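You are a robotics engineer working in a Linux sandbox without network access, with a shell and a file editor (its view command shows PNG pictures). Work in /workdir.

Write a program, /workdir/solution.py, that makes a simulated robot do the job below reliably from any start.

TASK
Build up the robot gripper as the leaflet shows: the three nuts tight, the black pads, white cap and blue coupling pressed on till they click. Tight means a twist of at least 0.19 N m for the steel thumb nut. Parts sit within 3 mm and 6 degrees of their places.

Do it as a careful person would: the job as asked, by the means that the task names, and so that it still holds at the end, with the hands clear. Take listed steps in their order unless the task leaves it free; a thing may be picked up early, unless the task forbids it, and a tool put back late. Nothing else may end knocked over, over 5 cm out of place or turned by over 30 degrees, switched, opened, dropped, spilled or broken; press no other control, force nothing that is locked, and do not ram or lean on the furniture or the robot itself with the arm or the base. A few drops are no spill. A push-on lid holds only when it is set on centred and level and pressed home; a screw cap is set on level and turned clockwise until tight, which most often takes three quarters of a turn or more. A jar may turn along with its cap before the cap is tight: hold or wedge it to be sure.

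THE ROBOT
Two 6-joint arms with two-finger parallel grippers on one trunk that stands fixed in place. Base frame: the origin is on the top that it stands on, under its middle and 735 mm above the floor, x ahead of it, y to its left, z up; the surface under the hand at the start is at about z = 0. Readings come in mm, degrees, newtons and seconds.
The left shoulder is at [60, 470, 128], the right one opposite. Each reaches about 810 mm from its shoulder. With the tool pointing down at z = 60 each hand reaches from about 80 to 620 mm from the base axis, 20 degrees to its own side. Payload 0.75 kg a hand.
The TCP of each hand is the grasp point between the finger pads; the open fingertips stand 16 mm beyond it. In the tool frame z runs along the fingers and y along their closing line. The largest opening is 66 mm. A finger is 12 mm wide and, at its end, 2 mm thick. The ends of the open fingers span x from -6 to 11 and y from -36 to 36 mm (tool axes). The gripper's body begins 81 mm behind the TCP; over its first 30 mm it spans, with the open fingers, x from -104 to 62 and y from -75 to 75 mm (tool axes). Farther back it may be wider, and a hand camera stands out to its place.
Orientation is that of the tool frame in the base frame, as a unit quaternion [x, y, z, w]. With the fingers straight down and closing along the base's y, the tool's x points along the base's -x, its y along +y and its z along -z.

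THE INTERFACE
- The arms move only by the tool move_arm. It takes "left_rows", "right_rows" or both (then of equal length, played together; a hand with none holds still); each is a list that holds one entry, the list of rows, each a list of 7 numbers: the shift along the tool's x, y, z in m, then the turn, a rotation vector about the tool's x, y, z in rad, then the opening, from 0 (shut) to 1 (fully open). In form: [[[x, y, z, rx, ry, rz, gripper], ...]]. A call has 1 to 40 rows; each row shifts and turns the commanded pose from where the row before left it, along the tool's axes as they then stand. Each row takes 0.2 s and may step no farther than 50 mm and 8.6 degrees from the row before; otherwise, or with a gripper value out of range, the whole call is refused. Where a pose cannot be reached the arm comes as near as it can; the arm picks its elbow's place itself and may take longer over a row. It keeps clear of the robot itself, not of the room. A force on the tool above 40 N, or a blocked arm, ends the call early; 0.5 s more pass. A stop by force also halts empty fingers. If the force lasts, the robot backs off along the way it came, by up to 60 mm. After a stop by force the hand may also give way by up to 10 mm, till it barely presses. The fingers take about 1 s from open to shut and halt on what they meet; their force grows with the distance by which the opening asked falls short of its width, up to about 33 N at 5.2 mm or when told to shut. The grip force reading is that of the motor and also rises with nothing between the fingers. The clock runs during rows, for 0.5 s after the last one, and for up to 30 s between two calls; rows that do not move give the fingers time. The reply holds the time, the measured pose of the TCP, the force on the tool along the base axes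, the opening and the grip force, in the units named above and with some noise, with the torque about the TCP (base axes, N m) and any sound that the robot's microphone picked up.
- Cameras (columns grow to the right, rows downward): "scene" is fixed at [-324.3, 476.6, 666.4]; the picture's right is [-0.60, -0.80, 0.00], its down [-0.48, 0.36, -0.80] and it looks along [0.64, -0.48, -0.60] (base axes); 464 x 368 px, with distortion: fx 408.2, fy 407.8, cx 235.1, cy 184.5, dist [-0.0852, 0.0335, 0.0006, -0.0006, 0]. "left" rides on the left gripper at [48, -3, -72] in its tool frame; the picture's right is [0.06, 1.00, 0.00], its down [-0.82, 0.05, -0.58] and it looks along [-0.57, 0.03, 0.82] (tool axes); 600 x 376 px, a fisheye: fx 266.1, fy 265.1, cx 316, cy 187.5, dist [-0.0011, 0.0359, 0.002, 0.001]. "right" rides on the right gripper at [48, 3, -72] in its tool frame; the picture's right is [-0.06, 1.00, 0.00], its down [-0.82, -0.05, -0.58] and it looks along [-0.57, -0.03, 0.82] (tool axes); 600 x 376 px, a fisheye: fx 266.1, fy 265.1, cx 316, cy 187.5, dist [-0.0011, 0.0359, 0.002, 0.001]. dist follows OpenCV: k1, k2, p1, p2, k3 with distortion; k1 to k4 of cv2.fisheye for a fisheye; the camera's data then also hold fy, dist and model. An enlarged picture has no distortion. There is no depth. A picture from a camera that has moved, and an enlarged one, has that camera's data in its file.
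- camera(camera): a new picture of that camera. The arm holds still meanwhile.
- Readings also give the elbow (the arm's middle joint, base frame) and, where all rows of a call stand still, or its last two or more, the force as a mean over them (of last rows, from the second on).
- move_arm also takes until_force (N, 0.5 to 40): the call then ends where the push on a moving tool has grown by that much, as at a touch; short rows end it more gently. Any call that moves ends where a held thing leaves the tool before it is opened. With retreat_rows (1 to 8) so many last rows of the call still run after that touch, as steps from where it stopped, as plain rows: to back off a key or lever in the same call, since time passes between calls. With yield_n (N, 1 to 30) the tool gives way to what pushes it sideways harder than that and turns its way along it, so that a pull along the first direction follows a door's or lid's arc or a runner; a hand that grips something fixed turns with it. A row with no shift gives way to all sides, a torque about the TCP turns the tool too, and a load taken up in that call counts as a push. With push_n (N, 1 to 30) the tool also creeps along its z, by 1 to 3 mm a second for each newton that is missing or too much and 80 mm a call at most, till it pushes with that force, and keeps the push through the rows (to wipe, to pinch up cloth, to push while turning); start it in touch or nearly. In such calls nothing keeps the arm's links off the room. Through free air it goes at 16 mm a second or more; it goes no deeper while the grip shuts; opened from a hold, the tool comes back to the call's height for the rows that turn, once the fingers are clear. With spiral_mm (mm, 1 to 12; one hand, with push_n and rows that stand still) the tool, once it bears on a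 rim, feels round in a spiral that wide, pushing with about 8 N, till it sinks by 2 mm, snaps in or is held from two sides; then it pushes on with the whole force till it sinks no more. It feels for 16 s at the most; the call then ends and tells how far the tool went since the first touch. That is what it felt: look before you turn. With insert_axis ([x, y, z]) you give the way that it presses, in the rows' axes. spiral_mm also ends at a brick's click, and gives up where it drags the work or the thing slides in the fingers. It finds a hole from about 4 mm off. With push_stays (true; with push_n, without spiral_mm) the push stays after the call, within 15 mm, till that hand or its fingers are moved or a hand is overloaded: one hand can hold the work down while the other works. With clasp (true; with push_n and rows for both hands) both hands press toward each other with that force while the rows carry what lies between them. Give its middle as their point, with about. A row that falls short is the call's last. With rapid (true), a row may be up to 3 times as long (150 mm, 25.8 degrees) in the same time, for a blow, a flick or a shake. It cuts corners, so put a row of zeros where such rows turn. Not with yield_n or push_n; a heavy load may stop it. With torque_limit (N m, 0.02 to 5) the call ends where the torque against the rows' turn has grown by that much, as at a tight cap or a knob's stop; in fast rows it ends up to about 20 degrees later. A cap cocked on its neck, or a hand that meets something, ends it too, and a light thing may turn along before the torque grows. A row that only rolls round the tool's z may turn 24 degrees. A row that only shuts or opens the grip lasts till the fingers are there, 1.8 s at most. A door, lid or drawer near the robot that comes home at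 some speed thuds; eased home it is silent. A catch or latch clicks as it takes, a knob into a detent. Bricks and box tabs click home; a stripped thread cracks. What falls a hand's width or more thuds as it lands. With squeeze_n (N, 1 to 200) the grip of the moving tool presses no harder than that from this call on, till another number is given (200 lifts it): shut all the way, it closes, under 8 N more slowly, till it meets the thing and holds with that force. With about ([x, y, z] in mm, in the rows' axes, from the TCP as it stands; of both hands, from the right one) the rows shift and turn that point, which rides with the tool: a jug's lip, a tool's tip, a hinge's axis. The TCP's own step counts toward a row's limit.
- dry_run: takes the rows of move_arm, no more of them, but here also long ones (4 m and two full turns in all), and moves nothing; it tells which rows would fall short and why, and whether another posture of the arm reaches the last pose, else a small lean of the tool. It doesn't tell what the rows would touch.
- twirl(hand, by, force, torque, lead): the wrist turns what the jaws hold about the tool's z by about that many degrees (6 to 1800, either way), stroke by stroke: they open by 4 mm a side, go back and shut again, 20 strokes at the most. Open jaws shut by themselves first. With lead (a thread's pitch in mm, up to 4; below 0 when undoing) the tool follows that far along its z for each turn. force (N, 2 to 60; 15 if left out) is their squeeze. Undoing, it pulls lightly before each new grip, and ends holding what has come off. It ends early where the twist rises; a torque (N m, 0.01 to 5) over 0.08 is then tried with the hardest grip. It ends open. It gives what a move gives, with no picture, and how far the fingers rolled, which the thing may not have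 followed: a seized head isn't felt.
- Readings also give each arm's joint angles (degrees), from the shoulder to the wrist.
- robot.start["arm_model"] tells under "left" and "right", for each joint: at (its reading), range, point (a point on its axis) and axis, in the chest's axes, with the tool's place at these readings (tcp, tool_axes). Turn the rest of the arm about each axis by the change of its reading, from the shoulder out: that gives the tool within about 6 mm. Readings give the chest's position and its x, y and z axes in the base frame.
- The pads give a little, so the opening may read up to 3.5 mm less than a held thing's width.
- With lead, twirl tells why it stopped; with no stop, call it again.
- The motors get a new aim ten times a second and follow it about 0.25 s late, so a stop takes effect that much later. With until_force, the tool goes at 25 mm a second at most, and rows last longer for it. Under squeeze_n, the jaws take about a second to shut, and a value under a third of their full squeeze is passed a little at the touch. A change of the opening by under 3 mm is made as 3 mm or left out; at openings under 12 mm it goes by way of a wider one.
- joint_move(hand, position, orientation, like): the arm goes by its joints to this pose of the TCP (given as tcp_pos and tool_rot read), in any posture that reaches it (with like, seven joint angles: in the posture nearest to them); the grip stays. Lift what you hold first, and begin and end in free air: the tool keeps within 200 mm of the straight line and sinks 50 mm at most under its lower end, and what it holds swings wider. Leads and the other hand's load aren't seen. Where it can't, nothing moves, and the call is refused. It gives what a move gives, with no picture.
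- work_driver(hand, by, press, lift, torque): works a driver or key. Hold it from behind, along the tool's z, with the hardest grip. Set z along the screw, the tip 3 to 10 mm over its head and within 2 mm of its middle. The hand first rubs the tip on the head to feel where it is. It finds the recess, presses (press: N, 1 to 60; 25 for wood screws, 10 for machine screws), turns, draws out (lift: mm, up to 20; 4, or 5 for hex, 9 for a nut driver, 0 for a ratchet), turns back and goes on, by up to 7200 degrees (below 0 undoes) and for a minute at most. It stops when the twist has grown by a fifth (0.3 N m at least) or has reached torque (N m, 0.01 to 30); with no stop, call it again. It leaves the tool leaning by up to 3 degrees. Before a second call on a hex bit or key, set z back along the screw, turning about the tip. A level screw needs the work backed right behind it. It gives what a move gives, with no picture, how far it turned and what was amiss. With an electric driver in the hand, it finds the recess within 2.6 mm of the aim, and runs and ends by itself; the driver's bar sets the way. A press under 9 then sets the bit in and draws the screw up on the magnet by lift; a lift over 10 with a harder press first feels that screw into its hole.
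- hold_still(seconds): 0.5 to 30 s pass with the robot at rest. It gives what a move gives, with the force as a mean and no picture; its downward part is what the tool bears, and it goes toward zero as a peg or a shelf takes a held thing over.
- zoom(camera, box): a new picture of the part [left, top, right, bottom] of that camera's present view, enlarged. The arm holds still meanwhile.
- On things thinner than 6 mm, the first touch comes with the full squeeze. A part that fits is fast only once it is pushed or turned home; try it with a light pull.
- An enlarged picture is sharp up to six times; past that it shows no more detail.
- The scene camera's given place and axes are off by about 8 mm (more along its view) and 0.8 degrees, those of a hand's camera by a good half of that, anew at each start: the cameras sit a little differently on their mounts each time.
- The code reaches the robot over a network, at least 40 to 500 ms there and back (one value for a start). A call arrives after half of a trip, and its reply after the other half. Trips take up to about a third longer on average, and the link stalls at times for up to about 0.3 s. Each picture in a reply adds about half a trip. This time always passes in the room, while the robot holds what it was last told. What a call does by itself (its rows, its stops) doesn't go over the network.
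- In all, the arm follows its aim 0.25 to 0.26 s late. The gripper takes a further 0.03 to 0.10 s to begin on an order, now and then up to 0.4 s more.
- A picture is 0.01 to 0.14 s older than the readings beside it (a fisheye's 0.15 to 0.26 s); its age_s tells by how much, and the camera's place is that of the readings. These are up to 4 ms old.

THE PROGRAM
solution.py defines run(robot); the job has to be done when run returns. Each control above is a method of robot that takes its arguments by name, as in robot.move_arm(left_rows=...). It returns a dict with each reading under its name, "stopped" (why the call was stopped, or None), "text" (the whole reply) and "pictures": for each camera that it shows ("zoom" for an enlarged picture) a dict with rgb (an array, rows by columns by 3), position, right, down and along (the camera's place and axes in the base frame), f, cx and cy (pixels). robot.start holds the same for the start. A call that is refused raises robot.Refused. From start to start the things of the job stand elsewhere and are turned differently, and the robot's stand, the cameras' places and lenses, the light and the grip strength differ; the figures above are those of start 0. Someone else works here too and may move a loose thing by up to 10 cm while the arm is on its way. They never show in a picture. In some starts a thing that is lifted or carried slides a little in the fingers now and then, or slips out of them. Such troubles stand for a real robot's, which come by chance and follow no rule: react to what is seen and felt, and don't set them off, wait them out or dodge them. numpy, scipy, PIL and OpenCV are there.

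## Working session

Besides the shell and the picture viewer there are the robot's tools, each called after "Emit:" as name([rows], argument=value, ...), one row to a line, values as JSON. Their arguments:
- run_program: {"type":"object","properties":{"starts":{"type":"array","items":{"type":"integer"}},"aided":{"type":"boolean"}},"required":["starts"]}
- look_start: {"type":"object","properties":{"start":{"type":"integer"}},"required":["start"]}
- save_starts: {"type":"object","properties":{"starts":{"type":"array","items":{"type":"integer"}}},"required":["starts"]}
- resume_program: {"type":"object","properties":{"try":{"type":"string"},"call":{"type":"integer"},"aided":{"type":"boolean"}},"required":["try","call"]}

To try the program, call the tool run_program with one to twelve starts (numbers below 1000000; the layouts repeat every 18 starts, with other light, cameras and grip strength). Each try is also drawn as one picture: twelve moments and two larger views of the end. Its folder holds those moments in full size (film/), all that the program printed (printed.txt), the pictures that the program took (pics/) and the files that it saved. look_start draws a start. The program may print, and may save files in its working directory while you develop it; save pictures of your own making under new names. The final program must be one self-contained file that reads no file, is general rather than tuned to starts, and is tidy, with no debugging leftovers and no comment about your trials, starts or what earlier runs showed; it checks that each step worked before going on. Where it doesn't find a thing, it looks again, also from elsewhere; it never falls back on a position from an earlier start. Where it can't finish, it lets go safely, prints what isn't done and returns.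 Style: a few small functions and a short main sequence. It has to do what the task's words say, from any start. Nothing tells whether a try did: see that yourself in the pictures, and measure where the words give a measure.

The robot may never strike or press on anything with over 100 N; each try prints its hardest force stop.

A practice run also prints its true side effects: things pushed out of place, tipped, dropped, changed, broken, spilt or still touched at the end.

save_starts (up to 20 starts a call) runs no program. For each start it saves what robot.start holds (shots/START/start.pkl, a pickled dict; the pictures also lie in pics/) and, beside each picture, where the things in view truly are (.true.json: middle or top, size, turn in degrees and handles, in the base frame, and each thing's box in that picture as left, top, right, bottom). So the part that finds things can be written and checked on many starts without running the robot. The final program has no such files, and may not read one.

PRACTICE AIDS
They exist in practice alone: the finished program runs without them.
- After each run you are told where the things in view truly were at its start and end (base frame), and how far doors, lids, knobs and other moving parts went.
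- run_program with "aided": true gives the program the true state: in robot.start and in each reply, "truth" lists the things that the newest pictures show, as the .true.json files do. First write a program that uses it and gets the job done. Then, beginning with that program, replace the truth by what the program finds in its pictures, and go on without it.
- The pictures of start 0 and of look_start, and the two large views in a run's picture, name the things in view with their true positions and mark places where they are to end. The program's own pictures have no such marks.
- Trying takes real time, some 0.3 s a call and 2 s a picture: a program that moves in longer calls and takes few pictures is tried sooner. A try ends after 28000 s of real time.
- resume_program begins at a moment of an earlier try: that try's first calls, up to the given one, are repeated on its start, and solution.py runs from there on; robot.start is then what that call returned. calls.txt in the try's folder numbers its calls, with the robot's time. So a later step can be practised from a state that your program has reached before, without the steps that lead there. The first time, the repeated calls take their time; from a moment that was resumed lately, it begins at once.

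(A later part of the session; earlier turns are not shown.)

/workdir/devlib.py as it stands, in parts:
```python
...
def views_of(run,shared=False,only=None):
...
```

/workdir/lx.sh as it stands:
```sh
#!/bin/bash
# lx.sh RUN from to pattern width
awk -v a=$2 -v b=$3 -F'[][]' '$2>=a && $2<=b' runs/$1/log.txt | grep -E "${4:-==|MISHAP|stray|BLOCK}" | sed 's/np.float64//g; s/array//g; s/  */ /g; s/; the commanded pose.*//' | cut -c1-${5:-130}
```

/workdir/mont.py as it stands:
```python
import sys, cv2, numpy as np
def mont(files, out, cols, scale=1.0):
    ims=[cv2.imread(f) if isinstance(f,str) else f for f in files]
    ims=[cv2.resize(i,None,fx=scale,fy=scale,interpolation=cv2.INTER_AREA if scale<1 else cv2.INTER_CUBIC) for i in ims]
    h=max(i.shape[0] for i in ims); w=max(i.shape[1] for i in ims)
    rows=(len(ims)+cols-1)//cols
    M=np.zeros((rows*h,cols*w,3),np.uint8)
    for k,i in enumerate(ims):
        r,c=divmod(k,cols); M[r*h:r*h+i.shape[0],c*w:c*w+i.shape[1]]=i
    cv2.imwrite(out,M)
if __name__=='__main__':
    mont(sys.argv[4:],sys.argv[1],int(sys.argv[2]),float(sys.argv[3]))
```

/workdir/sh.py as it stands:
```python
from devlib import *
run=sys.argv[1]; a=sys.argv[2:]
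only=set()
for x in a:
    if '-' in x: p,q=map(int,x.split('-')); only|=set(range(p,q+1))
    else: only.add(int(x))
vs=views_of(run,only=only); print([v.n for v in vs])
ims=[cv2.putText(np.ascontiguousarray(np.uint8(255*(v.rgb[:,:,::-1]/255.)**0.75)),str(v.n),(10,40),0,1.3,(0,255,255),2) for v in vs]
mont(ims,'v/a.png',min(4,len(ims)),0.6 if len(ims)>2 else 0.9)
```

```bash
cd /workdir; python3 - <<'EOF'
from devlib import *
for v in views_of('039_start66',only={909,925}): print(v.n,v.read,v.arm.errors,v.tool[:3,3],v.tool[:3,2],v.tool[:3,0])
EOF
python3 sh.py 039_start66 905-926;  ./lx.sh 039_start72 828 880 "held|off|lower|BLOCK|inspect" 130
```

```text
909 [  56.45   12.03  119.01   37.28   53.8  -110.62] [-0.46  0.25 -0.48  1.76 -1.8   2.12 -4.19 -3.23 -5.24  0.1  -0.   -0.02] [ 180.43 -114.34   39.43] [-0.37  0.33 -0.87] [ 0.66 -0.57 -0.5 ]
925 [ 55.22   6.05 130.79  49.46  39.21  49.47] [-0.46  0.25 -0.48  1.76 -1.8   2.12 -4.19 -3.23 -5.24  0.1  -0.   -0.02] [ 185.84 -127.99   34.11] [-0.23  0.49 -0.84] [-0.74  0.47  0.48]
[906, 909, 919, 921, 925]
[829] held [(([-0.05, 0.32, 0.19, -0.28, -0.63, -0.05]), 0.76), (([-1.19, 0.44, 2.21, -0.52, 0.15, -0.11]), 0.79)]
[830] off [ 0.1 1.17 10.77 0.3 -0.14 0.24]
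[834] held [(([-0.05, 0.04, 0.07, -0.14, -0.54, -0.01]), 0.77), (([ 0.12, 0.06, -0.69, 0.13, 0.07, -0.01]), 0.76)]
[835] off [ 0.65 -0.06 3.32 -0.08 -0.45 -0.16]
[836] lower 41.6 [-0. 1.12 39.32 0.59 -0.54] [-3.3, 6.0, -0.3] False
[837] lower 37.6 [ 0.3 -1.07 37.73 0.06 -0.31] [4.7, -8.5, 11.0] False
[838] lower 33.6 [ 0.28 -1.62 37.14 -0.23 -0.24] [3.6, -7.7, 11.0] False
[839] lower 29.6 [ 0.47 -2.76 36.16 -0.68 -0.06] [3.5, -7.2, 11.8] False
[839] BLOCKED [0. 0.]
[841] held [(([-1.08, -0.33, -0.34, -0.22, -2.95, 0.06]), 0.67), (([ 1.69, -0.08, -4.15, -0.11, -17.12, 0. ]), 0.8)]
[842] off [ 4.44 1.85 14.71 0.1 -17.64 -0.1 ]
[849] held [(([-0.09, 0.01, 0.26, 0.08, -0.21, 0.02]), 0.83), (([-0.42, -0.39, -0.35, 0.85, -5.6 , 0.38]), 0.84)]
[850] off [-0.01 0.08 4.35 -0.24 -0.35 0.09]
[851] lower 41.6 [-0.37 0.02 42.15 0.01 -0.45] [-0.4, -0.2, 5.9] False
[852] lower 37.6 [-0.31 -1.71 41.4 -0.48 -0.23] [1.2, -1.9, 10.0] False
[853] lower 33.6 [-0.09 -2.66 40.92 -0.76 -0.07] [0.4, -1.4, 10.2] False
[853] BLOCKED [0. 0.4]
[855] held [(([ 0.95, -0.11, 0.61, -0.42, -1.16, -0.14]), 0.78), (([-0.71, -0.71, 0.04, 0.73, -7.07, 0.41]), 0.86)]
[856] off [ 3.71 0.83 3.9 -0.32 -7.95 -0.1 ]
[859] held [(([ 0.08, 0.04, -0.07, -0.05, -0.06, -0.03]), 0.86), (([-2.32, 0.03, 5.02, 0.11, -1.03, -0.08]), 0.61)]
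[860] off [-0.04 -0.02 3.71 0.04 -0.17 -0.2 ]
[861] lower 41.6 [-0.58 0.67 42.3 0.25 -0.19] [1.0, -0.7, 1.6] False
[862] lower 37.6 [-0.14 -0.44 40.74 -0.15 0.03] [1.3, -1.0, 9.3] False
[863] lower 33.6 [-0.22 -1.79 40.2 -0.64 0.3 ] [2.1, -3.2, 11.1] False
[863] BLOCKED [0. 0.8]
[865] held [(([ 1.04, 0.02, 0.45, -0.01, -1.25, -0.01]), 0.73), (([ 2.79, 0.15, -1.87, 0.15, 0.92, 0.02]), 0.84)]
[866] off [-1.69 1.62 5.74 0.14 -0.1 0.06]
[868] held [(([ 0.1 , 0.1 , -0.1 , -0.31, 0.09, -0.15]), 0.86), (([ 0.42, -0.07, -0.36, 0.42, 0.88, 0.2 ]), 0.79)]
[869] off [-0.36 0.97 4.41 0.39 0.08 0.01]
[873] off [-0.36 0.13 3.48 -0.09 -0.08 -0.18]
[874] lower 41.6 [-1.23 0.73 41.98 0.01 -0.24] [0.7, -0.7, 3.5] False
[875] lower 37.6 [-0.94 0.92 37.37 0.04 -0.32] [1.2, -0.6, 3.5] False
[876] lower 33.6 [-1.27 0.55 34.38 -0.06 -0.25] [1.3, -1.7, 3.1] False
[877] lower 29.6 [-0.97 0.82 30.08 -0.08 -0.29] [1.7, -1.0, 2.9] False
[878] lower 25.6 [-0.75 0.6 26.61 -0.34 -0.21] [1.6, -2.3, 2.8] False
[879] lower 21.6 [-0.92 0.66 21.67 -0.04 -0.27] [0.2, -0.3, 2.6] False
[880] lower 17.6 [-0.94 0.5 18.48 -0.16 -0.25] [1.4, -2.3, 2.2] False
```

View /workdir/v/a.png

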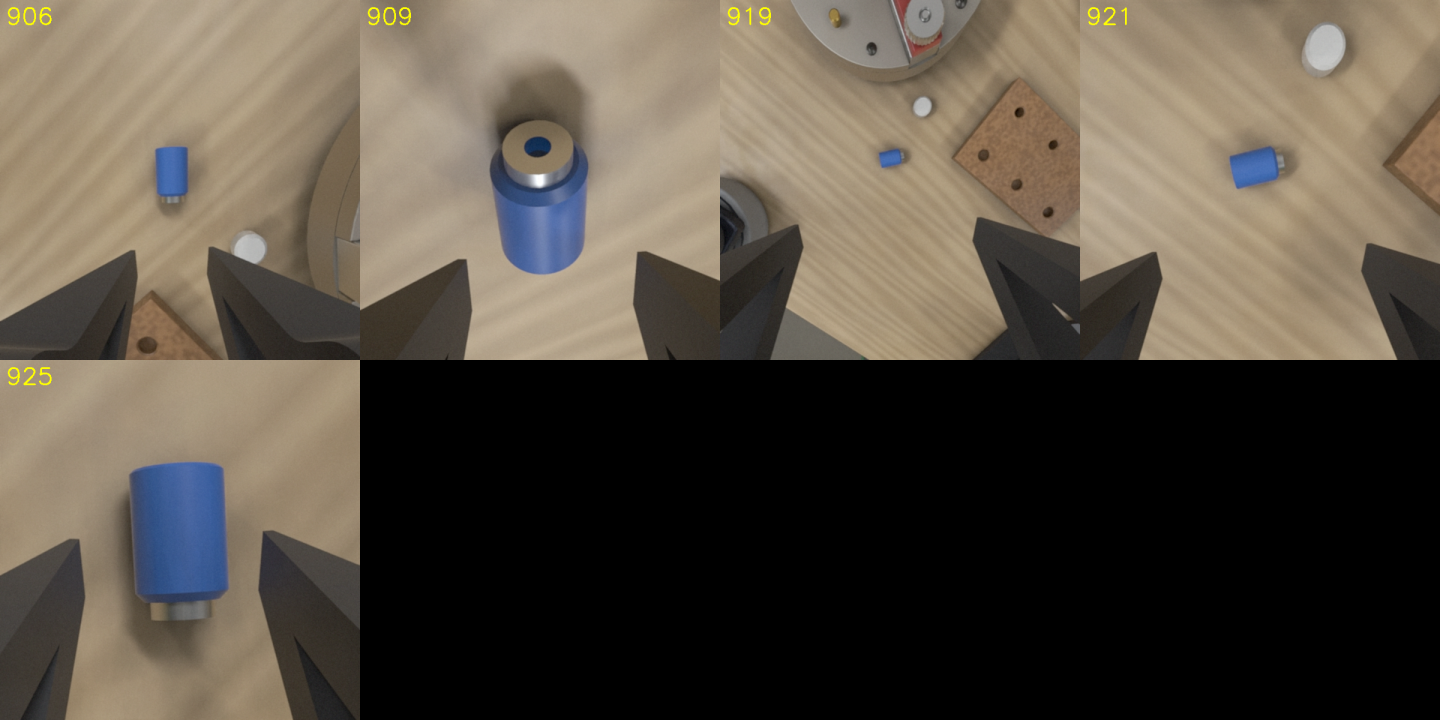

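```bash
cd /workdir && ls && wc -l src/* && cat build.py
```

```text
__pycache__
ba0.py
build.py
cal1.pkl
cal2.pkl
cal3.pkl
cal4.pkl
det.sh
dev0.py
devlib.py
devlib_old.py
dr.sh
e1.py
e2.py
e3.py
ed.py
ev.sh
kin.py
lg.sh
log.py
log.txt
lr.sh
lx.sh
mon.sh
mont.py
pics
runs
sh.py
shots
solution.py
src
src_bak1
src_bak2
src_bak3
src_bak4
src_bak5
src_bak6
src_bak7
src_bak8
src_bak9
start0
sum.sh
t1.py
t10.py
t11.py
t12.py
t13.py
t14.py
t15.py
t16.py
t17.py
t18.py
t19.py
t2.py
t20.py
t21.py
t22.py
t23.py
t24.py
t25.py
t26.py
t27.py
t28.py
t29.py
t3.py
t30.py
t31.py
t32.py
t33.py
t34.py
t35.py
t36.py
t37.py
t38.py
t39.py
t4.py
t40.py
t41.py
t42.py
t43.py
t44.py
t45.py
t46.py
t47.py
t48.py
t49.py
t5.py
t50.py
t51.py
t52.py
t53.py
t54.py
t55.py
t56.py
t57.py
t58.py
t6.py
t60.py
t61.py
t62.py
t63.py
t64.py
t65.py
t66.py
t7.py
t8.py
t9.py
v
x1.py
x10.py
x11.py
x12.py
x2.py
x3.py
x4.py
x5.py
x6.py
x7.py
x8.py
x9.py
   12 src/0_head.py
   70 src/a_geometry.py
   84 src/b_shapes.py
  187 src/c_vision.py
  108 src/d_kin.py
  134 src/e_parts.py
  169 src/f_arm.py
  110 src/g_scene.py
  149 src/h_calib.py
  206 src/i_find.py
   90 src/i_strays.py
  122 src/j_plan.py
  257 src/k_handle.py
   97 src/l_fasten.py
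  140 src/m_main.py
 1935 total
import sys,glob,base64,pickle
# usage: build.py [dev tail files] [checkpoint.pkl]
parts=sorted(glob.glob('/workdir/src/*.py'))
s=''.join(open(p).read() for p in parts).rstrip()+'\n'
if len(sys.argv)==1: s=''.join(l for l in s.splitlines(True) if '# DEV' not in l)
else: s+='\nSTATE=None\n'
for t in sys.argv[1:]:
    if t.endswith('.pkl'):
        s+='\nimport base64\nSTATE=_pk.loads(base64.b64decode(%r))\n'%base64.b64encode(open(t,'rb').read()); print('resume at call',pickle.load(open(t,'rb'))['call'])
    elif '=' in t: s+='\n'+t+'\n'
    else: s+='\n\n'+open(t).read()
open('/workdir/solution.py','w').write(s)
```

```bash
cd /workdir && cat src/0_head.py src/a_geometry.py src/b_shapes.py src/c_vision.py
```

```text
import collections
import contextlib
import functools
import itertools

import cv2
import numpy as np
from scipy.optimize import least_squares
from scipy.spatial import ConvexHull
from scipy.spatial.transform import Rotation


# ---------------------------------------------------------------- geometry
# Lengths are in mm and angles in degrees; a pose is a 4 x 4 matrix.

def unit(v):
    v = np.asarray(v, float)
    return v / (np.linalg.norm(v, axis=-1, keepdims=True) + 1e-12)


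def turn(vector):
    pose = np.eye(4)
    pose[:3, :3] = cv2.Rodrigues(np.radians(np.asarray(vector, float)))[0]
    return pose


def rx(angle):
    return turn([angle, 0, 0])


def ry(angle):
    return turn([0, angle, 0])


def rz(angle):
    return turn([0, 0, angle])


def shift(x=0.0, y=0.0, z=0.0):
    pose = np.eye(4)
    pose[:3, 3] = x, y, z
    return pose


def nudge(six):
    """The pose that a shift and a rotation vector make."""
    pose = turn(six[3:])
    pose[:3, 3] = six[:3]
    return pose


def six_of(pose):
    return np.r_[pose[:3, 3], Rotation.from_matrix(pose[:3, :3]).as_rotvec(degrees=True)]


def inv(pose):
    out = np.eye(4)
    out[:3, :3] = pose[:3, :3].T
    out[:3, 3] = -pose[:3, :3].T @ pose[:3, 3]
    return out


def apply(pose, points):
    return np.asarray(points, float) @ pose[:3, :3].T + pose[:3, 3]


def yaw_of(pose):
    return np.degrees(np.arctan2(pose[1, 0], pose[0, 0]))


def wrap(angle, period=360.0):
    return (angle + period / 2) % period - period / 2


def angle_between(a, b):
    return np.degrees(np.arccos(np.clip(unit(a) @ unit(b), -1, 1)))


def distance(a, b):
    return np.linalg.norm(a[:3, 3] - b[:3, 3])


# ---------------------------------------------------------------- shapes

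class Shape:
    """Edges to look for in pictures, and convex solids that hide things or stand in the way."""

    def __init__(self, pitch=1.0):
        self.pitch = pitch
        self.points, self.tangents = np.zeros((0, 3)), np.zeros((0, 3))
        self.solids, self.corners, self.rods, self.radius = [], [], [], 0.0

    def add(self, points, tangents):
        self.points = np.vstack([self.points, points])
        self.tangents = np.vstack([self.tangents, tangents])
        return self

    def line(self, a, b):
        a, b = np.array(a, float), np.array(b, float)
        count = max(2, int(np.linalg.norm(b - a) / self.pitch))
        share = (np.arange(count)[:, None] + 1) / (count + 1)
        return self.add(a + share * (b - a), np.tile(unit(b - a), (count, 1)))

    def path(self, corners, z, pose=np.eye(4)):
        corners = apply(pose, [(x, y, z) for x, y in corners])
        for a, b in zip(corners, corners[1:]):
            self.line(a, b)
        return self

    def ring(self, radius, z, x=0.0, y=0.0, first=0.0, last=360.0):
        count = max(12, int(np.radians(last - first) * radius / self.pitch))
        a = np.radians(first + (np.arange(count) + 0.5) * (last - first) / count)
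        return self.add(np.c_[x + radius * np.cos(a), y + radius * np.sin(a), np.full(count, z)],
                        np.c_[-np.sin(a), np.cos(a), np.zeros(count)])

    def hull(self, corners):
        planes = np.unique(ConvexHull(corners).equations.round(5), axis=0)
        self.solids.append(planes * [1, 1, 1, -1])
        self.corners.append(np.array(corners, float))
        self.radius = max(self.radius, np.linalg.norm(corners, axis=1).max())
        return self

    def block(self, xs, ys, zs, pose=np.eye(4)):
        return self.hull(apply(pose, list(itertools.product(xs, ys, zs))))

    def box(self, xs, ys, zs):
        rim = [(xs[i], ys[j]) for i, j in ((0, 0), (1, 0), (1, 1), (0, 1), (0, 0))]
        for x, y in rim[:4]:
            self.line((x, y, zs[0]), (x, y, zs[1]))
        return self.path(rim, zs[0]).path(rim, zs[1]).block(xs, ys, zs)

    def drum(self, radius, low, high, x=0.0, y=0.0):
        a = np.radians(np.arange(0, 360, 15))
        return self.hull([(x + radius * np.cos(b), y + radius * np.sin(b), z) for b in a for z in (low, high)])

    def rod(self, radius, low, high, x=0.0, y=0.0):
        """A drum whose two sides show as edges."""
        self.rods.append((radius, low, high, x, y))
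        return self.drum(radius, low, high, x, y)

    def join(self, other, pose):
        """Take in another shape that stands upright at that pose."""
        for corners in other.corners:
            self.hull(apply(pose, corners))
        self.rods += [(r, low + pose[2, 3], high + pose[2, 3], *apply(pose, [x, y, 0])[:2])
                      for r, low, high, x, y in other.rods]
        every = round(self.pitch / other.pitch)
        return self.add(apply(pose, other.points[::every]), other.tangents[::every] @ pose[:3, :3].T)

    def edges_from(self, eye):
        points, tangents = [self.points], [self.tangents]
        for radius, low, high, x, y in self.rods:
            count = max(2, int((high - low) / self.pitch))
            z = low + (np.arange(count) + 0.5) * (high - low) / count
            off = max(np.hypot(eye[0] - x, eye[1] - y), radius + 0.01)
            for side in (-1, 1):
                a = np.arctan2(eye[1] - y, eye[0] - x) + side * np.arccos(radius / off)
                points.append(np.c_[0 * z + x + radius * np.cos(a), 0 * z + y + radius * np.sin(a), z])
                tangents.append(np.tile([0.0, 0.0, 1.0], (count, 1)))
        return np.vstack(points), np.vstack(tangents)

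    def gaps(self, points):
        """For each point, a lower bound of its distance from the solids."""
        return np.min([(points @ planes[:, :3].T - planes[:, 3]).max(1) for planes in self.solids], 0)


# ---------------------------------------------------------------- fitting shapes to pictures

class View:
    """An enlarged picture from a hand's camera."""

    def __init__(self, picture, arm):
        self.rgb, self.arm, self.width = picture["rgb"], arm, arm.width
        self.f, self.centre = picture["f"], np.array([picture["cx"], picture["cy"]])
        told = shift(*picture["position"])
        told[:3, :3] = Rotation.from_matrix(np.transpose([picture[k] for k in ("right", "down", "along")])).as_matrix()
        arm.mountings.append(six_of(inv(forward(arm.side, arm.read) @ MOUNT[arm.side]) @ told))
        self.read = inverse(arm.side, told @ inv(MOUNT[arm.side] @ nudge(np.median(arm.mountings, axis=0))))
        self.cache = {}
        self.place()

    def place(self):
        """Work out where the camera stood, with the arm's present calibration."""
        self.tool = forward(self.arm.side, self.read + self.arm.errors[:6])
        self.pose = self.tool @ self.arm.mount
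        self.screens = [(fingers(round(self.width)), self.tool)]

    def project(self, points):
        local = apply(inv(self.pose), points)
        return self.centre + self.f * local[..., :2] / np.maximum(local[..., 2:], 1.0)

    def on_plane(self, pixels, height):
        pixels = np.asarray(pixels, float)
        rays = np.concatenate([(pixels - self.centre) / self.f, np.ones(pixels.shape[:-1] + (1,))], -1)
        rays = rays @ self.pose[:3, :3].T
        return self.pose[:3, 3] + rays * (height - self.pose[2, 3]) / np.minimum(rays[..., 2:], -1e-3)

    def slopes(self, sigma):
        """The colour gradient's tensor (xx, xy, yy) at one scale."""
        if sigma not in self.cache:
            smooth = cv2.GaussianBlur(np.log(self.rgb.astype(np.float32) + 20), (0, 0), sigma)
            gx = cv2.Sobel(smooth, cv2.CV_32F, 1, 0, scale=sigma / 8)
            gy = cv2.Sobel(smooth, cv2.CV_32F, 0, 1, scale=sigma / 8)
            self.cache[sigma] = np.dstack([(a * b).mean(2) for a, b in ((gx, gx), (gx, gy), (gy, gy))])
        return self.cache[sigma]

    def edges(self, blur):
        """How surely (0 to 255) an edge of each of 12 directions passes near each pixel."""
        key = ("edges", blur)
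        if key not in self.cache:
            if blur:
                size = 2 * int(round(blur * 0.6)) + 1
                disc = cv2.getStructuringElement(cv2.MORPH_RECT, (size, size))
                maps = [cv2.GaussianBlur(cv2.dilate(m, disc), (0, 0), blur * 0.7) for m in self.edges(0)]
            else:
                xx, xy, yy = cv2.split(self.slopes(1.3))
                total = xx + yy + 1e-9
                strength = total / (total + EDGE_STEP ** 2)
                c, s = (xx - yy) / total, 2 * xy / total
                maps = [np.uint8(255 * strength * np.clip(c * np.cos(a) + s * np.sin(a), 0, 1) ** 3 + 0.5)
                        for a in np.arange(12, dtype=np.float32) * np.float32(np.pi / 6)]
            self.cache[key] = np.array(maps)
        return self.cache[key]


EDGE_STEP = 0.018


def blocked(points, eye, planes):
    """Which points the convex solid (rows of n, d with n x <= d) hides from the eye."""
    rate = (eye - points) @ planes[:, :3].T
    room = planes[:, 3] - 0.15 - points @ planes[:, :3].T
    t = room / np.where(np.abs(rate) < 1e-9, 1e-9, rate)
    enter = np.where(rate < 0, t, 0).max(1)
    leave = np.where(rate >= 0, t, 1).min(1)
    return enter < leave


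class Outline:
    """The edge points of a shape that a view can see, and how they move with the shape's pose."""

    def __init__(self, view, shape, pose, framed=True):
        self.view = view
        eye = apply(inv(pose), view.pose[:3, 3])
        points, tangents = shape.edges_from(eye)
        world = apply(pose, points)
        pixels = view.project(world)
        seen = (pixels > 4).all(1) & (pixels < np.array(view.rgb.shape[1::-1]) - 5).all(1) | (not framed)
        for other, where in [(shape, pose)] + view.screens:
            back = inv(where)
            for planes in other.solids:
                seen[seen] = ~blocked(apply(back, world[seen]), apply(back, view.pose[:3, 3]), planes)
        self.seen = seen
        self.points, self.pixels = points[seen], pixels[seen]
        along = unit(view.project(apply(pose, self.points + 0.1 * tangents[seen])) - self.pixels)
        self.normals = along[:, ::-1] * [1, -1]
        self.sector = np.round(np.arctan2(self.normals[:, 1], self.normals[:, 0]) * 12 / np.pi).astype(int) % 12
        self.motion = np.stack([(view.project(apply(pose @ nudge(step), self.points)) - self.pixels) / 0.01
                                for step in np.eye(6) * 0.01], -1)

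    def support(self, steps, blur):
        """Per step of the pose and per point: how well the picture shows that edge."""
        maps = self.view.edges(blur)
        u, v = (np.int32(np.float32(steps) @ np.float32(self.motion[:, k].T) + np.float32(self.pixels[:, k] + 0.5))
                .clip(0, maps.shape[2 - k] - 1) for k in (0, 1))
        return maps.take((np.int32(self.sector) * maps.shape[1] + v) * maps.shape[2] + u) / np.float32(255)

    def offsets(self, reach):
        """Per point: the distance in pixels to the likeliest edge across it, and its weight."""
        span = np.arange(-reach - 1, reach + 1.01, 0.5)
        at = (self.pixels[:, None] + span[None, :, None] * self.normals[:, None]).astype(np.float32)
        tensor = cv2.remap(self.view.slopes(1.0), at[..., 0], at[..., 1], cv2.INTER_CUBIC,
                           borderMode=cv2.BORDER_REPLICATE)
        nx, ny = self.normals[:, :1], self.normals[:, 1:]
        power = np.maximum(tensor[..., 0] * nx * nx + 2 * tensor[..., 1] * nx * ny + tensor[..., 2] * ny * ny, 0)
        straight = power / (np.abs(tensor[..., 0] + tensor[..., 2]) + 1e-9)
        size = np.sqrt(power)
        left, mid, right = size[:, :-2], size[:, 1:-1], size[:, 2:]
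        weight = (mid > left) * (mid >= right) * (power / (power + EDGE_STEP ** 2) * straight ** 3)[:, 1:-1]
        best = (weight * np.exp(-(span[1:-1] / reach) ** 2)).argmax(1)
        rows = np.arange(len(best))
        a, b, c = left[rows, best], mid[rows, best], right[rows, best]
        return span[1:-1][best] + 0.25 * (a - c) / np.minimum(a - 2 * b + c, -1e-9), weight[rows, best]


def outlines_of(views, shape, pose):
    return [o for o in (Outline(view, shape, pose) for view in views) if len(o.points) > 5]


def match(views, shape, pose):
    """The share of the shape's visible edges that the pictures bear out."""
    found = [o.support(np.zeros((1, 6)), 1.5)[0] for o in outlines_of(views, shape, pose)]
    return float(np.concatenate(found).mean()) if found else 0.0


def evidence(view, shape, pose):
    """How many of the shape's edge points a picture bears out, less those that it doesn't."""
    return (Outline(view, shape, pose).support(np.zeros((1, 6)), 1.5) - 0.45).sum()


def search(views, shape, guess, spread):
    """Coarse to fine random search within the spread (6 x 6, a root of the covariance) of a guess."""
    random = np.random.default_rng(0)
    mean, root = np.zeros(6), np.eye(6)
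    for _ in range(7):
        outlines = outlines_of(views, shape, guess @ nudge(spread @ mean))
        if not outlines:
            break
        wobble = np.mean([np.sqrt(((o.motion @ spread @ root) ** 2).sum((1, 2)).mean()) for o in outlines])
        blur = next((b for b in (12, 6, 3) if wobble > 3 * b), 1.5)
        tries = random.standard_normal((1200, 6)) @ root.T
        tries[0] = 0
        score = np.concatenate([o.support(tries @ spread.T, blur) for o in outlines], 1).mean(1)
        best = tries[np.argsort(0.002 * ((mean + tries) ** 2).sum(1) - score)[:30]]
        centre = best[:8].mean(0)
        root = np.linalg.cholesky((best - centre).T @ (best - centre) / 20 + 0.03 * root @ root.T)
        mean = mean + centre
        if wobble < 2:
            break
    return guess @ nudge(spread @ mean)


def polish(views, shape, pose, guess, spread):
    """Least squares on the distances to the edges; gives the pose and what the pictures tell of it."""
    prior = np.linalg.inv(spread @ spread.T)
    told = np.zeros((6, 6))
    for reach, scale in ((5, 2.0), (3, 1.0), (2.5, 0.7), (2.5, 0.6)):
        outlines = outlines_of(views, shape, pose)
        if not outlines:
            break
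        gaps, weights = (np.concatenate(x) for x in zip(*[o.offsets(reach) for o in outlines]))
        slope = np.concatenate([np.einsum("ni,nij->nj", o.normals, o.motion) for o in outlines])
        so_far, step = six_of(inv(guess) @ pose), np.zeros(6)
        for _ in range(6):
            w = 0.3 * weights / (1 + ((gaps - slope @ step) / scale) ** 2) ** 2
            told = slope.T @ (slope * w[:, None])
            step = np.linalg.solve(told + prior, slope.T @ (w * gaps) - prior @ so_far)
        pose = pose @ nudge(step)
    return pose, told


def fit(views, shape, guess, sigma, frame=None):
    """The pose near a guess at which the shape suits the pictures best, its match and its information.

    sigma holds the guess's six uncertainties, along and about the axes of frame (else the shape's own)."""
    local = np.eye(4) if frame is None else inv(guess) @ frame
    spread = np.kron(np.eye(2), local[:3, :3])
    spread[:3, 3:] = np.radians(np.cross(local[:3, 3], local[:3, :3], axis=0))
    spread = spread * sigma
    pose, told = polish(views, shape, search(views, shape, guess, spread), guess, spread)
    return pose, match(views, shape, pose), told
```

```bash
cd /workdir && cat src/d_kin.py src/e_parts.py src/f_arm.py
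```

```text
# ---------------------------------------------------------------- the arms' kinematics

UPPER, UPPER_RISE, FOREARM, HAND = 305.85, 78.77, 300.0, 199.75
LOWEST = np.array([-120, -42, 21, -130, 18, -165])
HIGHEST = np.array([120, 64, 150, 130, 122, 165])
PLAY = np.array([0.15, 0.6, 0.22, 0.15, 0.18, 0.1])  # half of each joint's dead band
SIGN = {"left": -1, "right": 1}
MOUNT = {"left": nudge([47.5, -3.0, -70.7, -28.06, -26.45, 83.65]),
         "right": nudge([47.5, 2.9, -71.7, -26.87, -28.52, 90.24])}


def shoulder(side):
    return np.array([60.0, -470.0 * SIGN[side], 128.0])


def forward(side, q):
    """The pose of the TCP at six joint angles."""
    s = SIGN[side]
    elbow = shift(*shoulder(side)) @ rz(s * q[0]) @ ry(q[1] - UPPER_RISE) @ shift(UPPER)
    wrist = elbow @ ry(q[2] - 90 + UPPER_RISE) @ shift(FOREARM)
    return wrist @ rx(s * q[3]) @ ry(q[4]) @ rx(s * q[5]) @ shift(HAND) @ ry(90)


def inverse(side, pose):
    """The joint angles, elbow up, that bring the TCP to a pose (or nearest, with a straight arm); takes arrays too."""
    s, (x, y, z, place) = SIGN[side], np.moveaxis(pose[..., :3, :], (-1, -2), (0, 1))
    wrist = ((place - HAND * z).T - shoulder(side)).T
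    far = np.clip(np.linalg.norm(wrist, axis=0), 20, UPPER + FOREARM - 1e-6)
    rise, heading = np.arctan2(wrist[2], np.hypot(wrist[0], wrist[1])), np.arctan2(wrist[1], wrist[0])
    above = np.arccos((UPPER ** 2 + far ** 2 - FOREARM ** 2) / (2 * UPPER * far))
    below = np.arccos((FOREARM ** 2 + far ** 2 - UPPER ** 2) / (2 * FOREARM * far))

    def from_forearm(v):
        out, across = np.cos(heading) * v[0] + np.sin(heading) * v[1], np.cos(heading) * v[1] - np.sin(heading) * v[0]
        cos, sin = np.cos(below - rise), np.sin(below - rise)
        return cos * out - sin * v[2], across, sin * out + cos * v[2]

    x, y, z = map(from_forearm, (x, y, z))
    angles = [s * heading, -rise - above, above + below, s * np.arctan2(z[1], -z[2]), np.arccos(np.clip(z[0], -1, 1)),
              s * np.arctan2(y[0], -x[0])]
    return np.degrees(np.stack(angles, -1)) + [0, UPPER_RISE, 90 - UPPER_RISE, 0, 0, 0]


def raised(side, q, height):
    """The posture with the tool that much higher, drawn in toward the shoulder if it has to be."""
    pose = shift(z=height) @ forward(side, q)
    wrist = pose[:3, 3] - HAND * pose[:3, 2] - shoulder(side)
    out = min(1.0, np.sqrt(max(592 ** 2 - wrist[2] ** 2, 0)) / np.hypot(*wrist[:2]))
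    return np.clip(inverse(side, shift(*(wrist[:2] * (out - 1))) @ pose), LOWEST, HIGHEST) if height else q


def sweep(side, postures, pace=30.0):
    """Postures in between the given ones, no more than pace mm or 7 degrees apart."""
    path = []
    for a, b in zip(postures, postures[1:]):
        marks = [forward(side, q) for q in np.linspace(a, b, 9)]
        steps = np.array([six_of(inv(m) @ n) for m, n in zip(marks, marks[1:])]) * 8
        count = np.maximum(np.linalg.norm(steps[:, :3], axis=1) / pace, np.linalg.norm(steps[:, 3:], axis=1) / 7)
        path += list(np.linspace(a, b, int(np.ceil(count.max())) + 1)[1:])
    return path


# ---------------------------------------------------------------- the gripper

TIP_X, TIP_Z, FULL = 3.2, 16.8, 66.0  # the middle of the fingertips' end; the widest opening


def finger_section(back, width, flares=(0.265, 0.265)):
    """The corners of one finger's cross-section, that far behind its tip."""
    xs = (-5.4 - flares[0] * back, 5.4 + flares[1] * back)
    return [(TIP_X + x, width / 2 + y, TIP_Z - back) for x in xs for y in (0.085 * back, 2 + 0.3 * back)]


@functools.lru_cache(maxsize=None)
def fingers(width):
    """Both fingers, a little oversized, as what they hide."""
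    shape = Shape()
    corners = np.array(finger_section(0, width) + finger_section(66, width))
    for side in (-1, 1):
        shape.hull([(c + d) * [1, side, 1] for c in corners for d in itertools.product((-0.5, 0.5), repeat=3)])
    return shape


def fingertips(width):
    """The edges of the fingertips that the hand's camera sees."""
    shape = Shape()
    for side in (-1, 1):
        far, near, rim, root = np.array([(-2.14, width / 2, 16.85), (8.47, width / 2, 16.85),
                                         (8.47, width / 2 + 1.75, 16.85), (-7.93, width / 2 + 1.85, -5.15)]) * [1, side, 1]
        shape.line(root, far).line(far, near).line(near, rim)
    return shape


@functools.lru_cache(maxsize=None)
def skin(width):
    """Points on the gripper's skin, and the room that each of them needs."""
    points = []
    for back in (0, 3, 6, 10, 14, 19, 24, 30, 37, 45, 54, 64, 75):
        a, b, c, d = np.array(finger_section(back, width, (0.36, 0.2)))
        count = 4 if back < 10 else 5
        points += [p * [1, side, 1] for p in (*np.linspace(a, c, count), *np.linspace(b, d, count)) for side in (-1, 1)]
    for xs, ys, zs in (((-22, 22), np.linspace(-75, 75, 11), (-72, -111)), ((36, 50, 62), (-12, 0, 12), (-62, -78, -95)),
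                       (np.linspace(-104, -30, 6), (-24, 0, 24), (-83, -125)), ((-35, 35), (-35, 35), (-140, -170, -200))):
        points += list(itertools.product(xs, ys, zs))
    points = np.array(points, float)
    return points, 0.6 + 0.03 * (TIP_Z - points[:, 2]) + 0.05 * np.maximum(-40 - points[:, 2], 0)


# ---------------------------------------------------------------- the kit

WOOD, GREY, GOLD, RED, BLUE, CORK, OTHER, HIDDEN = range(8)
TOP = 58.0  # the height of the body's top, in which its frame lies


def body_shape():
    shape = Shape(2.0).drum(79.5, -TOP, -12)
    for slot in map(rz, (0, 120, 240)):
        turned = yaw_of(slot)
        shape.ring(79.7, 0, first=turned + 10, last=turned + 110)
        shape.path([(78.6, 12.73), (27, 12.73), (27, -12.73), (78.6, -12.73)], 0, slot)
        shape.hull(apply(slot, [(x, y, z) for z in (-12, 0) for x, y in [(22, 12.8), (0, 25.5)] + [
            (79.5 * np.cos(a), 79.5 * np.sin(a)) for a in np.radians(np.linspace(9.3, 110.7, 9))]]))
        shape.ring(4, -2.58, *apply(slot, [43, 0, 0])[:2])
        for side in (-32, 32):
            shape.ring(4.36, 0.89, *apply(slot @ rz(side), [68, 0, 0])[:2])
    shape.drum(26.8, -12, 0).ring(2.95, 44.6).rod(3.99, 0, 43.6)
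    return shape.ring(2.98, 11.5, -61.9).rod(3.92, 0, 10.5, -61.9)


def star_shape():
    shape = Shape().drum(11, 0, 8).ring(5.35, 8).ring(5.35, 0)
    for angle in (0, 120, 240):
        for z in (0, 8):
            shape.path([(9.8, 4.9), (40.5, 4.9), (40.5, -4.9), (9.8, -4.9)], z, rz(angle))
            shape.ring(11, z, first=angle + 27, last=angle + 93)
        shape.block((0, 40.5), (-4.9, 4.9), (0, 8), rz(angle))
    return shape


def spring_shape():
    shape = Shape(0.7).rod(7.4, 0, 25.4).ring(6, 25.4)
    for z in np.linspace(0.6, 25.4, 7):
        shape.ring(7.4, z)
    return shape


def cork_shape():
    shape = Shape(2.0).box((-45.8, 45.8), (-69.8, 69.8), (0, 15))
    for y in (-48, 0, 48):
        shape.ring(5.5, 15, -26, y).ring(4, 15, 26, y)
    return shape


Grasp = collections.namedtuple("Grasp", "tool width cost")  # tool: the TCP's pose in the part's frame
PINCH = shift(TIP_X, 0, TIP_Z - 4)  # the point between the fingertips, in the tool's frame
ACROSS, ALONG, ENDS = np.eye(4), rz(90), rx(90)  # the fingers close along a part's y, x or z
LEANS = [0, 8, 16, 24, 31, 38, 45, 52, 60, 75, 90, 105, 120, 128, 135, 142, 150, 165, 180]


class Kind:
    """A sort of part. Its frame lies in the middle of its underside as it is built in."""

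    def __init__(self, name, colour, shape, holds, rests, period=360, flips=False, shade=(0.4, 9.0), fill=0.7,
                 squeeze=200):
        """holds: (point, closing line, width, cost); rests: the ways it can lie; period: of its turning symmetry;
        shade: its brightness over the table's; fill: the least share of it that shows its colour."""
        self.name, self.colour, self.shape, self.shade, self.fill = name, colour, shape, shade, fill
        self.period, self.squeeze = period, squeeze
        self.points = np.vstack(shape.corners)
        self.middle = shift(z=self.points[:, 2].max() / 2)
        self.size = np.linalg.norm(self.points - self.middle[:3, 3], axis=1).max()
        self.rests = [self.laid(rest) for rest in rests]
        self.turns = np.array([rz(angle) for angle in range(0, 360, period)])
        self.flip = self.middle @ rx(180) @ inv(self.middle)
        self.alike = np.vstack([self.turns, self.flip @ self.turns][:1 + flips])
        self.grasps = [Grasp(shift(*point) @ line @ ry(180 + lean) @ rz(half) @ shift(z=-back) @ inv(PINCH), width,
                             cost + 9 * back)
                       for point, line, width, cost in holds for lean in LEANS + [-a for a in LEANS[1:-1]]
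                       for half in ((0,) if period < 120 and line is ACROSS else (0, 180)) for back in (0, 1.5, 3)]

    def laid(self, rest):
        """Its pose when it lies on the table that way, with its middle over the origin."""
        pose = rest @ inv(self.middle)
        return shift(z=-apply(pose, self.points)[:, 2].min()) @ pose


BODY = body_shape()
UP, LYING, OVER = np.eye(4), ry(90), rx(180)
JAW = Kind("base jaw", GREY,
           Shape().box((-23.9, 23.9), (-11.9, 11.9), (0, 20)).ring(6.1, 20, -10).ring(6.1, 0, -10)
           .rod(2.85, 20, 47.3, 13).ring(2.4, 48, 13),
           [((0, 0, 17), ACROSS, 24, 0), ((0, 0, 10), ACROSS, 24, 3), ((-14, 0, 12), ACROSS, 24, 20),
            ((14, 0, 12), ACROSS, 24, 20), ((0, 0, 10), ALONG, 48, 25)],
           [UP, rx(90), rx(-90), ry(90), ry(-90)], shade=(0.75, 9), fill=0.3)
DOWEL = Kind("brass dowel", GOLD,
             Shape(0.7).rod(5, 1, 20).ring(4, 21).ring(5, 20).ring(5, 1).ring(4, 0).drum(4, 0, 21),
             [((0, 0, 16.5), ACROSS, 10, 0), ((0, 0, 10.5), ACROSS, 10, 3), ((0, 0, 10.5), ENDS, 21, 30)],
             [UP, LYING], 15, True, fill=0.45)
FINGER = Kind("red finger", RED,
              Shape().box((-30.9, 30.9), (-10.9, 10.9), (0, 12)).ring(4.5, 12, 19).ring(6.2, 12, -4).ring(4.5, 0, 19)
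              .ring(6.2, 0, -4).ring(8, 15, -21).ring(5.1, 15, -21).drum(8, 12, 15, -21),
              [((0, 0, 6), ACROSS, 22, 0), ((-16, 0, 6), ACROSS, 22, 20), ((16, 0, 6), ACROSS, 22, 20),
               ((0, 0, 6), ALONG, 62, 45)],
              [UP, rx(90), rx(-90), OVER @ ry(-2.9)], fill=0.55)
NUT = Kind("thumb nut", GREY,
           Shape().rod(12.8, 5, 14).ring(12, 15).ring(4.15, 15).ring(11.8, 4).drum(11.8, 4, 15)
           .ring(9.45, 4).ring(9.45, 0).ring(3.4, 0).drum(9.45, 0, 4),
           [((-2.7, 0, 7), ACROSS, 26, 0), ((0, 0, 7.5), ENDS, 15, 30)], [UP, LYING, OVER], 15,
           shade=(0.75, 9), fill=0.3)
SPRING = Kind("spring", GREY, spring_shape(), [((0, 0, 20), ACROSS, 15, 0), ((0, 0, 13), ACROSS, 15, 5)],
              [UP, LYING], 15, True, shade=(0.7, 9), fill=0.15, squeeze=18)
STAR = Kind("yellow star", GOLD, star_shape(), [((22, 0, 5), ACROSS, 10, 0), ((32, 0, 5), ACROSS, 10, 20)],
            [UP], 120, True)
COUPLING = Kind("blue coupling", BLUE,
                Shape(0.7).rod(8, 0.5, 20.5).ring(8, 0.5).ring(5.25, 0).ring(8, 20.5).ring(6.5, 22).drum(6.5, 0, 22)
                .rod(5.5, 22, 25).ring(5.5, 25).ring(2.1, 25),
                [((0, 0, 15), ACROSS, 16, 0), ((0, 0, 10), ACROSS, 16, 10), ((0, 0, 20), ACROSS, 16, 40),
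                 ((0, 0, 2), ACROSS, 16, 40), ((0, 0, 12.5), ENDS, 25, 30)],
                [LYING, UP, OVER], 15, fill=0.3)
CAP = Kind("white cap", GREY,
           Shape(0.7).rod(8.5, 0, 12).ring(8.5, 0).ring(4.2, 0).ring(8.5, 12).ring(7, 13.5).drum(7, 0, 13.5),
           [((0, 0, 7), ACROSS, 17, 0), ((0, 0, 7), ENDS, 13.5, 30)], [UP, LYING, OVER], 15, shade=(1.1, 9))
PAD = Kind("black pad", GREY,
           Shape(0.7).rod(4, 1, 10).ring(3, 0).ring(4, 1).ring(7.55, 10).rod(8.15, 11, 37).ring(7, 39).drum(7, 10, 39),
           [((0, 0, 28), ACROSS, 16.5, 0), ((0, 0, 21), ACROSS, 16.5, 10), ((0, 0, 36), ACROSS, 16.5, 40),
            ((0, 0, 12), ACROSS, 16.5, 40), ((0, 0, 19.5), ENDS, 39, 30)],
           [LYING, OVER], 15, shade=(0, 0.75))
KINDS = (JAW, DOWEL, FINGER, NUT, SPRING, STAR, COUPLING, CAP, PAD)
PRESSED = (COUPLING, CAP, PAD)

# The leaflet's steps. pose: in the body's frame; entry: how far above that the part meets its pin or hole;
# rest: how far above it the part is let go, or stops until it is screwed or pressed.
Seat = collections.namedtuple("Seat", "name kind slot pose entry rest")
SEATS = [Seat(kind.name + ("" if slot is None else f" {slot + 1}"), kind, slot, rz(120 * (slot or 0)) @ pose, entry, rest)
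         for kind, slots, pose, entry, rest in (
             (JAW, range(3), shift(53.5, 0, -12), 12, 0), (DOWEL, range(3), shift(43, 0, -2.6), 10.6, 0),
             (FINGER, range(3), shift(47, 0, 8), 28, 0), (NUT, range(3), shift(66, 0, 20), 16, 6.5),
             (SPRING, [None], shift(), 44.6, 8), (STAR, [None], rz(60) @ shift(z=26), 18.6, 0),
             (COUPLING, [None], shift(-61.9), 11.5, 4), (CAP, [None], shift(z=35.2), 9.4, 2),
             (PAD, range(3), shift(26, 0, 13.4), 9.6, 2)) for slot in slots]


# ---------------------------------------------------------------- an arm

class Mishap(Exception):
    """Something has not gone as planned."""


def upward(tool):
    """The steepest way up that the open fingers can take."""
    return unit([0, 0, 1] - tool[2, 1] * tool[:3, 1])


class Arm:
    """One arm. Its poses are true ones: the readings with the errors that the calibration has found."""

    def __init__(self, robot, side):
        self.robot, self.side, self.lens = robot, side, robot.start["pictures"].get(side)
        self.errors = np.zeros(12)  # of the six joints, then of the camera's mount
        self.mountings = []  # per picture: how far off the usual mount the readings put the camera
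        self.slack = PLAY.copy()  # the side of its dead band on which each joint's command stands
        self.lead = -self.slack  # how far else the commands have to lead the joints
        self.opening, self.home = FULL, False  # home: whether the last part has clicked or has got tight
        self.adrift = True  # whether the robot's command may differ from the one kept here
        self.kind = self.held = None  # the part between the fingers, and its pose in the tool's frame
        self.note(robot.start)
        self.anchor()

    def note(self, reply):
        """Take in a reply; the TCP's place is read more finely than the joints."""
        self.reply, self.width = reply, reply[self.side + "_grip_width"]
        self.home = "snap" in reply["text"] or "click" in reply["text"] or self.home and "pop" not in reply["text"]
        self.adrift = "out of reach" in reply["text"] or self.adrift
        q = np.delete(reply[self.side + "_joint angles"], 2)
        here = forward(self.side, q)[:3, 3]
        rates = np.array([forward(self.side, q + step)[:3, 3] - here for step in np.eye(6) * 0.01]).T / 0.01
        self.read = q + np.linalg.pinv(rates) @ (reply[self.side + "_tcp_pos"] - here)

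    @property
    def joints(self):
        return self.read + self.errors[:6]

    @property
    def pose(self):
        return forward(self.side, self.joints)

    @property
    def mount(self):
        return MOUNT[self.side] @ nudge(self.errors[6:])

    @property
    def aim(self):
        return forward(self.side, self.aimed)

    @property
    def load(self):
        """Points of what the fingers hold, in the tool's frame."""
        return apply(self.held, self.kind.points) if self.kind else PINCH[None, :3, 3]

    def spare(self, q):
        """How far a posture keeps off the joints' ends; takes arrays too."""
        return np.minimum(q - self.errors[:6] - LOWEST, HIGHEST - q + self.errors[:6]).min(-1)

    def anchor(self):
        """Take the command to stand where the arm does, as it does after a stop."""
        self.aimed = self.edge = self.joints
        self.command, self.adrift = forward(self.side, self.read), True

    def align(self):
        """In free air: set the robot's command to the one kept here."""
        turned = Rotation.from_matrix(self.command[:3, :3]).as_quat()
        with contextlib.suppress(self.robot.Refused):
            self.note(self.robot.joint_move(hand=self.side, position=self.command[:3, 3].tolist(),
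                                            orientation=turned.tolist(), like=self.reply[self.side + "_joint angles"]))
            self.adrift = False

    def follow(self, path, **options):
        """Pass through joint postures, leading each joint over its dead band; tells whether the torque limit ended that."""
        rows = []
        for q in path:
            onward = (q - self.edge) * np.sign(self.slack)
            turns = onward < -0.03 - PLAY / 4
            self.slack, self.edge = np.where(turns, -self.slack, self.slack), np.where(turns | (onward > 0), q, self.edge)
            before, self.aimed = self.command, q
            self.command = forward(self.side, np.clip(q - self.errors[:6] + self.lead + self.slack, LOWEST - 3.5, HIGHEST + 3.5))
            step = six_of(inv(before) @ self.command)
            pieces = int(max(np.linalg.norm(step[:3]) / 49, np.linalg.norm(step[3:]) / 8.4)) + 1
            for k in range(pieces):
                row = six_of(inv(nudge(step * k / pieces)) @ nudge(step * (k + 1) / pieces))
                rows.append([*(row[:3] / 1000).tolist(), *np.radians(row[3:]).tolist(), self.opening / FULL])
        for first in range(0, len(rows), 40):
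            try:
                self.note(self.robot.move_arm(**{self.side + "_rows": [rows[first:first + 40]]}, **options))
            except self.robot.Refused as refusal:
                self.reply = dict(self.reply, stopped=str(refusal))
            if self.reply["stopped"]:
                self.anchor()
                if "torque grew" in self.reply["stopped"]:
                    return True
                raise Mishap(self.reply["stopped"])
        return False

    def learn(self, share=1.0):
        """In free air: lead the command from now on by that share of what the arm has fallen short."""
        self.lead = np.clip(self.lead + share * (self.aimed - self.joints), -3, 3)

    def line(self, goal, pace=12.0):
        """Go straight to a pose from the one last aimed at, pace mm a row."""
        start = self.aim
        way = six_of(inv(start) @ goal)
        count = int(max(np.linalg.norm(way[:3]) / pace, np.linalg.norm(way[3:]) / 5)) + 1
        shares = np.r_[np.arange(1, count), count - 0.3, count] / count
        self.follow([inverse(self.side, start @ nudge(way * share)) for share in shares])

    def rise(self, far, up):
        self.line(shift(*far * up) @ self.aim, 8)

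    def push(self, done, give):
        """Aim lower and lower till done() holds, or till the tool trails by that much or pushes hard; tells which."""
        while not done():
            if (self.pose - self.aim)[2, 3] > give or self.reply[self.side + "_force"][2] > 30:
                return False
            self.line(shift(z=-3) @ self.aim, 3)
            say('    push', (self.pose - self.aim)[:3, 3], self.pose[2, 3].round(1), self.reply[self.side + '_force'], self.home)  # DEV
        return True

    def ease(self):
        """Take back a push."""
        self.line(shift(z=max((self.pose - self.aim)[2, 3] - 1, 0)) @ self.aim, 4)

    def roll(self, angle, dwell=0, **options):
        """Turn the last joint alone, to that angle, and stay there for some rows."""
        path = np.linspace(self.aimed, np.r_[self.aimed[:5], angle], int(abs(angle - self.aimed[5]) / 8) + 2)
        return self.follow([*path[1:], *[path[-1]] * dwell], **options)

    def reach(self, goal, within=0.6, point=PINCH, tries=6, up=None):
        """Come down on a pose, and again till a point that rides with the tool stands that near its place.

        The tool rights itself a little on the way down, so that every joint ends up on the same side of its dead band."""
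        out = unit((goal[:3, 3] - shoulder(self.side)) * [1, 1, 0])
        lean = np.cross(-goal[:3, 2], 1.7 * np.cross([0, 0, 1], out) - 1.4 * out)
        pivot, up = shift(*(goal @ point)[:3, 3]), upward(goal) if up is None else up
        path = [inverse(self.side, shift(*far * up) @ pivot @ turn(share * lean) @ inv(pivot) @ goal)
                for far, share in ((14, 0.3), (26, 1), (26, 1), (18, 0.65), (10, 0.3), (4.5, 0.1), (1.2, 0), (0, 0))]
        lead, off = self.lead, np.zeros(3)
        for attempt in range(tries):
            self.follow((sweep(self.side, [self.aimed, path[1]], 15) if attempt == 0 else path[:2]) + path[2:])
            before, off = off, (self.pose @ point - goal @ point)[:3, 3]
            say('      reach', off, round(np.linalg.norm(six_of(inv(goal) @ self.pose)[3:]), 2))  # DEV
            if np.hypot(*off[:2]) < within * (1 + 0.1 * attempt) and abs(off[2]) < 1.2 + within:
                break
            if np.linalg.norm(before) > 5 and off @ before > 0.7 * before @ before:
                self.lead = lead
                self.follow([self.joints])
                raise Mishap("something holds the hand back")
            self.learn(1.0 if np.linalg.norm(off * [1, 1, 0.5]) > 1.8 else 0.6)

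    def grip(self, opening, **options):
        self.opening = float(np.clip(opening, 0, FULL))
        self.follow([self.aimed], **options)

    def look(self, point, radius):
        """An enlarged view of the ball of that radius round a point."""
        x, y, z = apply(inv(self.pose @ self.mount), point)
        middle = [self.lens["cx"], self.lens["cy"]] + self.lens["f"] * np.arctan2(np.hypot(x, y), z) * unit([x, y])
        half = int(np.clip(self.lens["f"] * np.arctan2(radius, np.linalg.norm([x, y, z])), 50, 150))
        u, v = np.clip(middle, half, np.array(self.lens["rgb"].shape[1::-1]) - half).astype(int).tolist()
        picture = self.robot.zoom(camera=self.side, box=[u - half, v - half, u + half, v + half])["pictures"]["zoom"]
        return View(picture, self)
```

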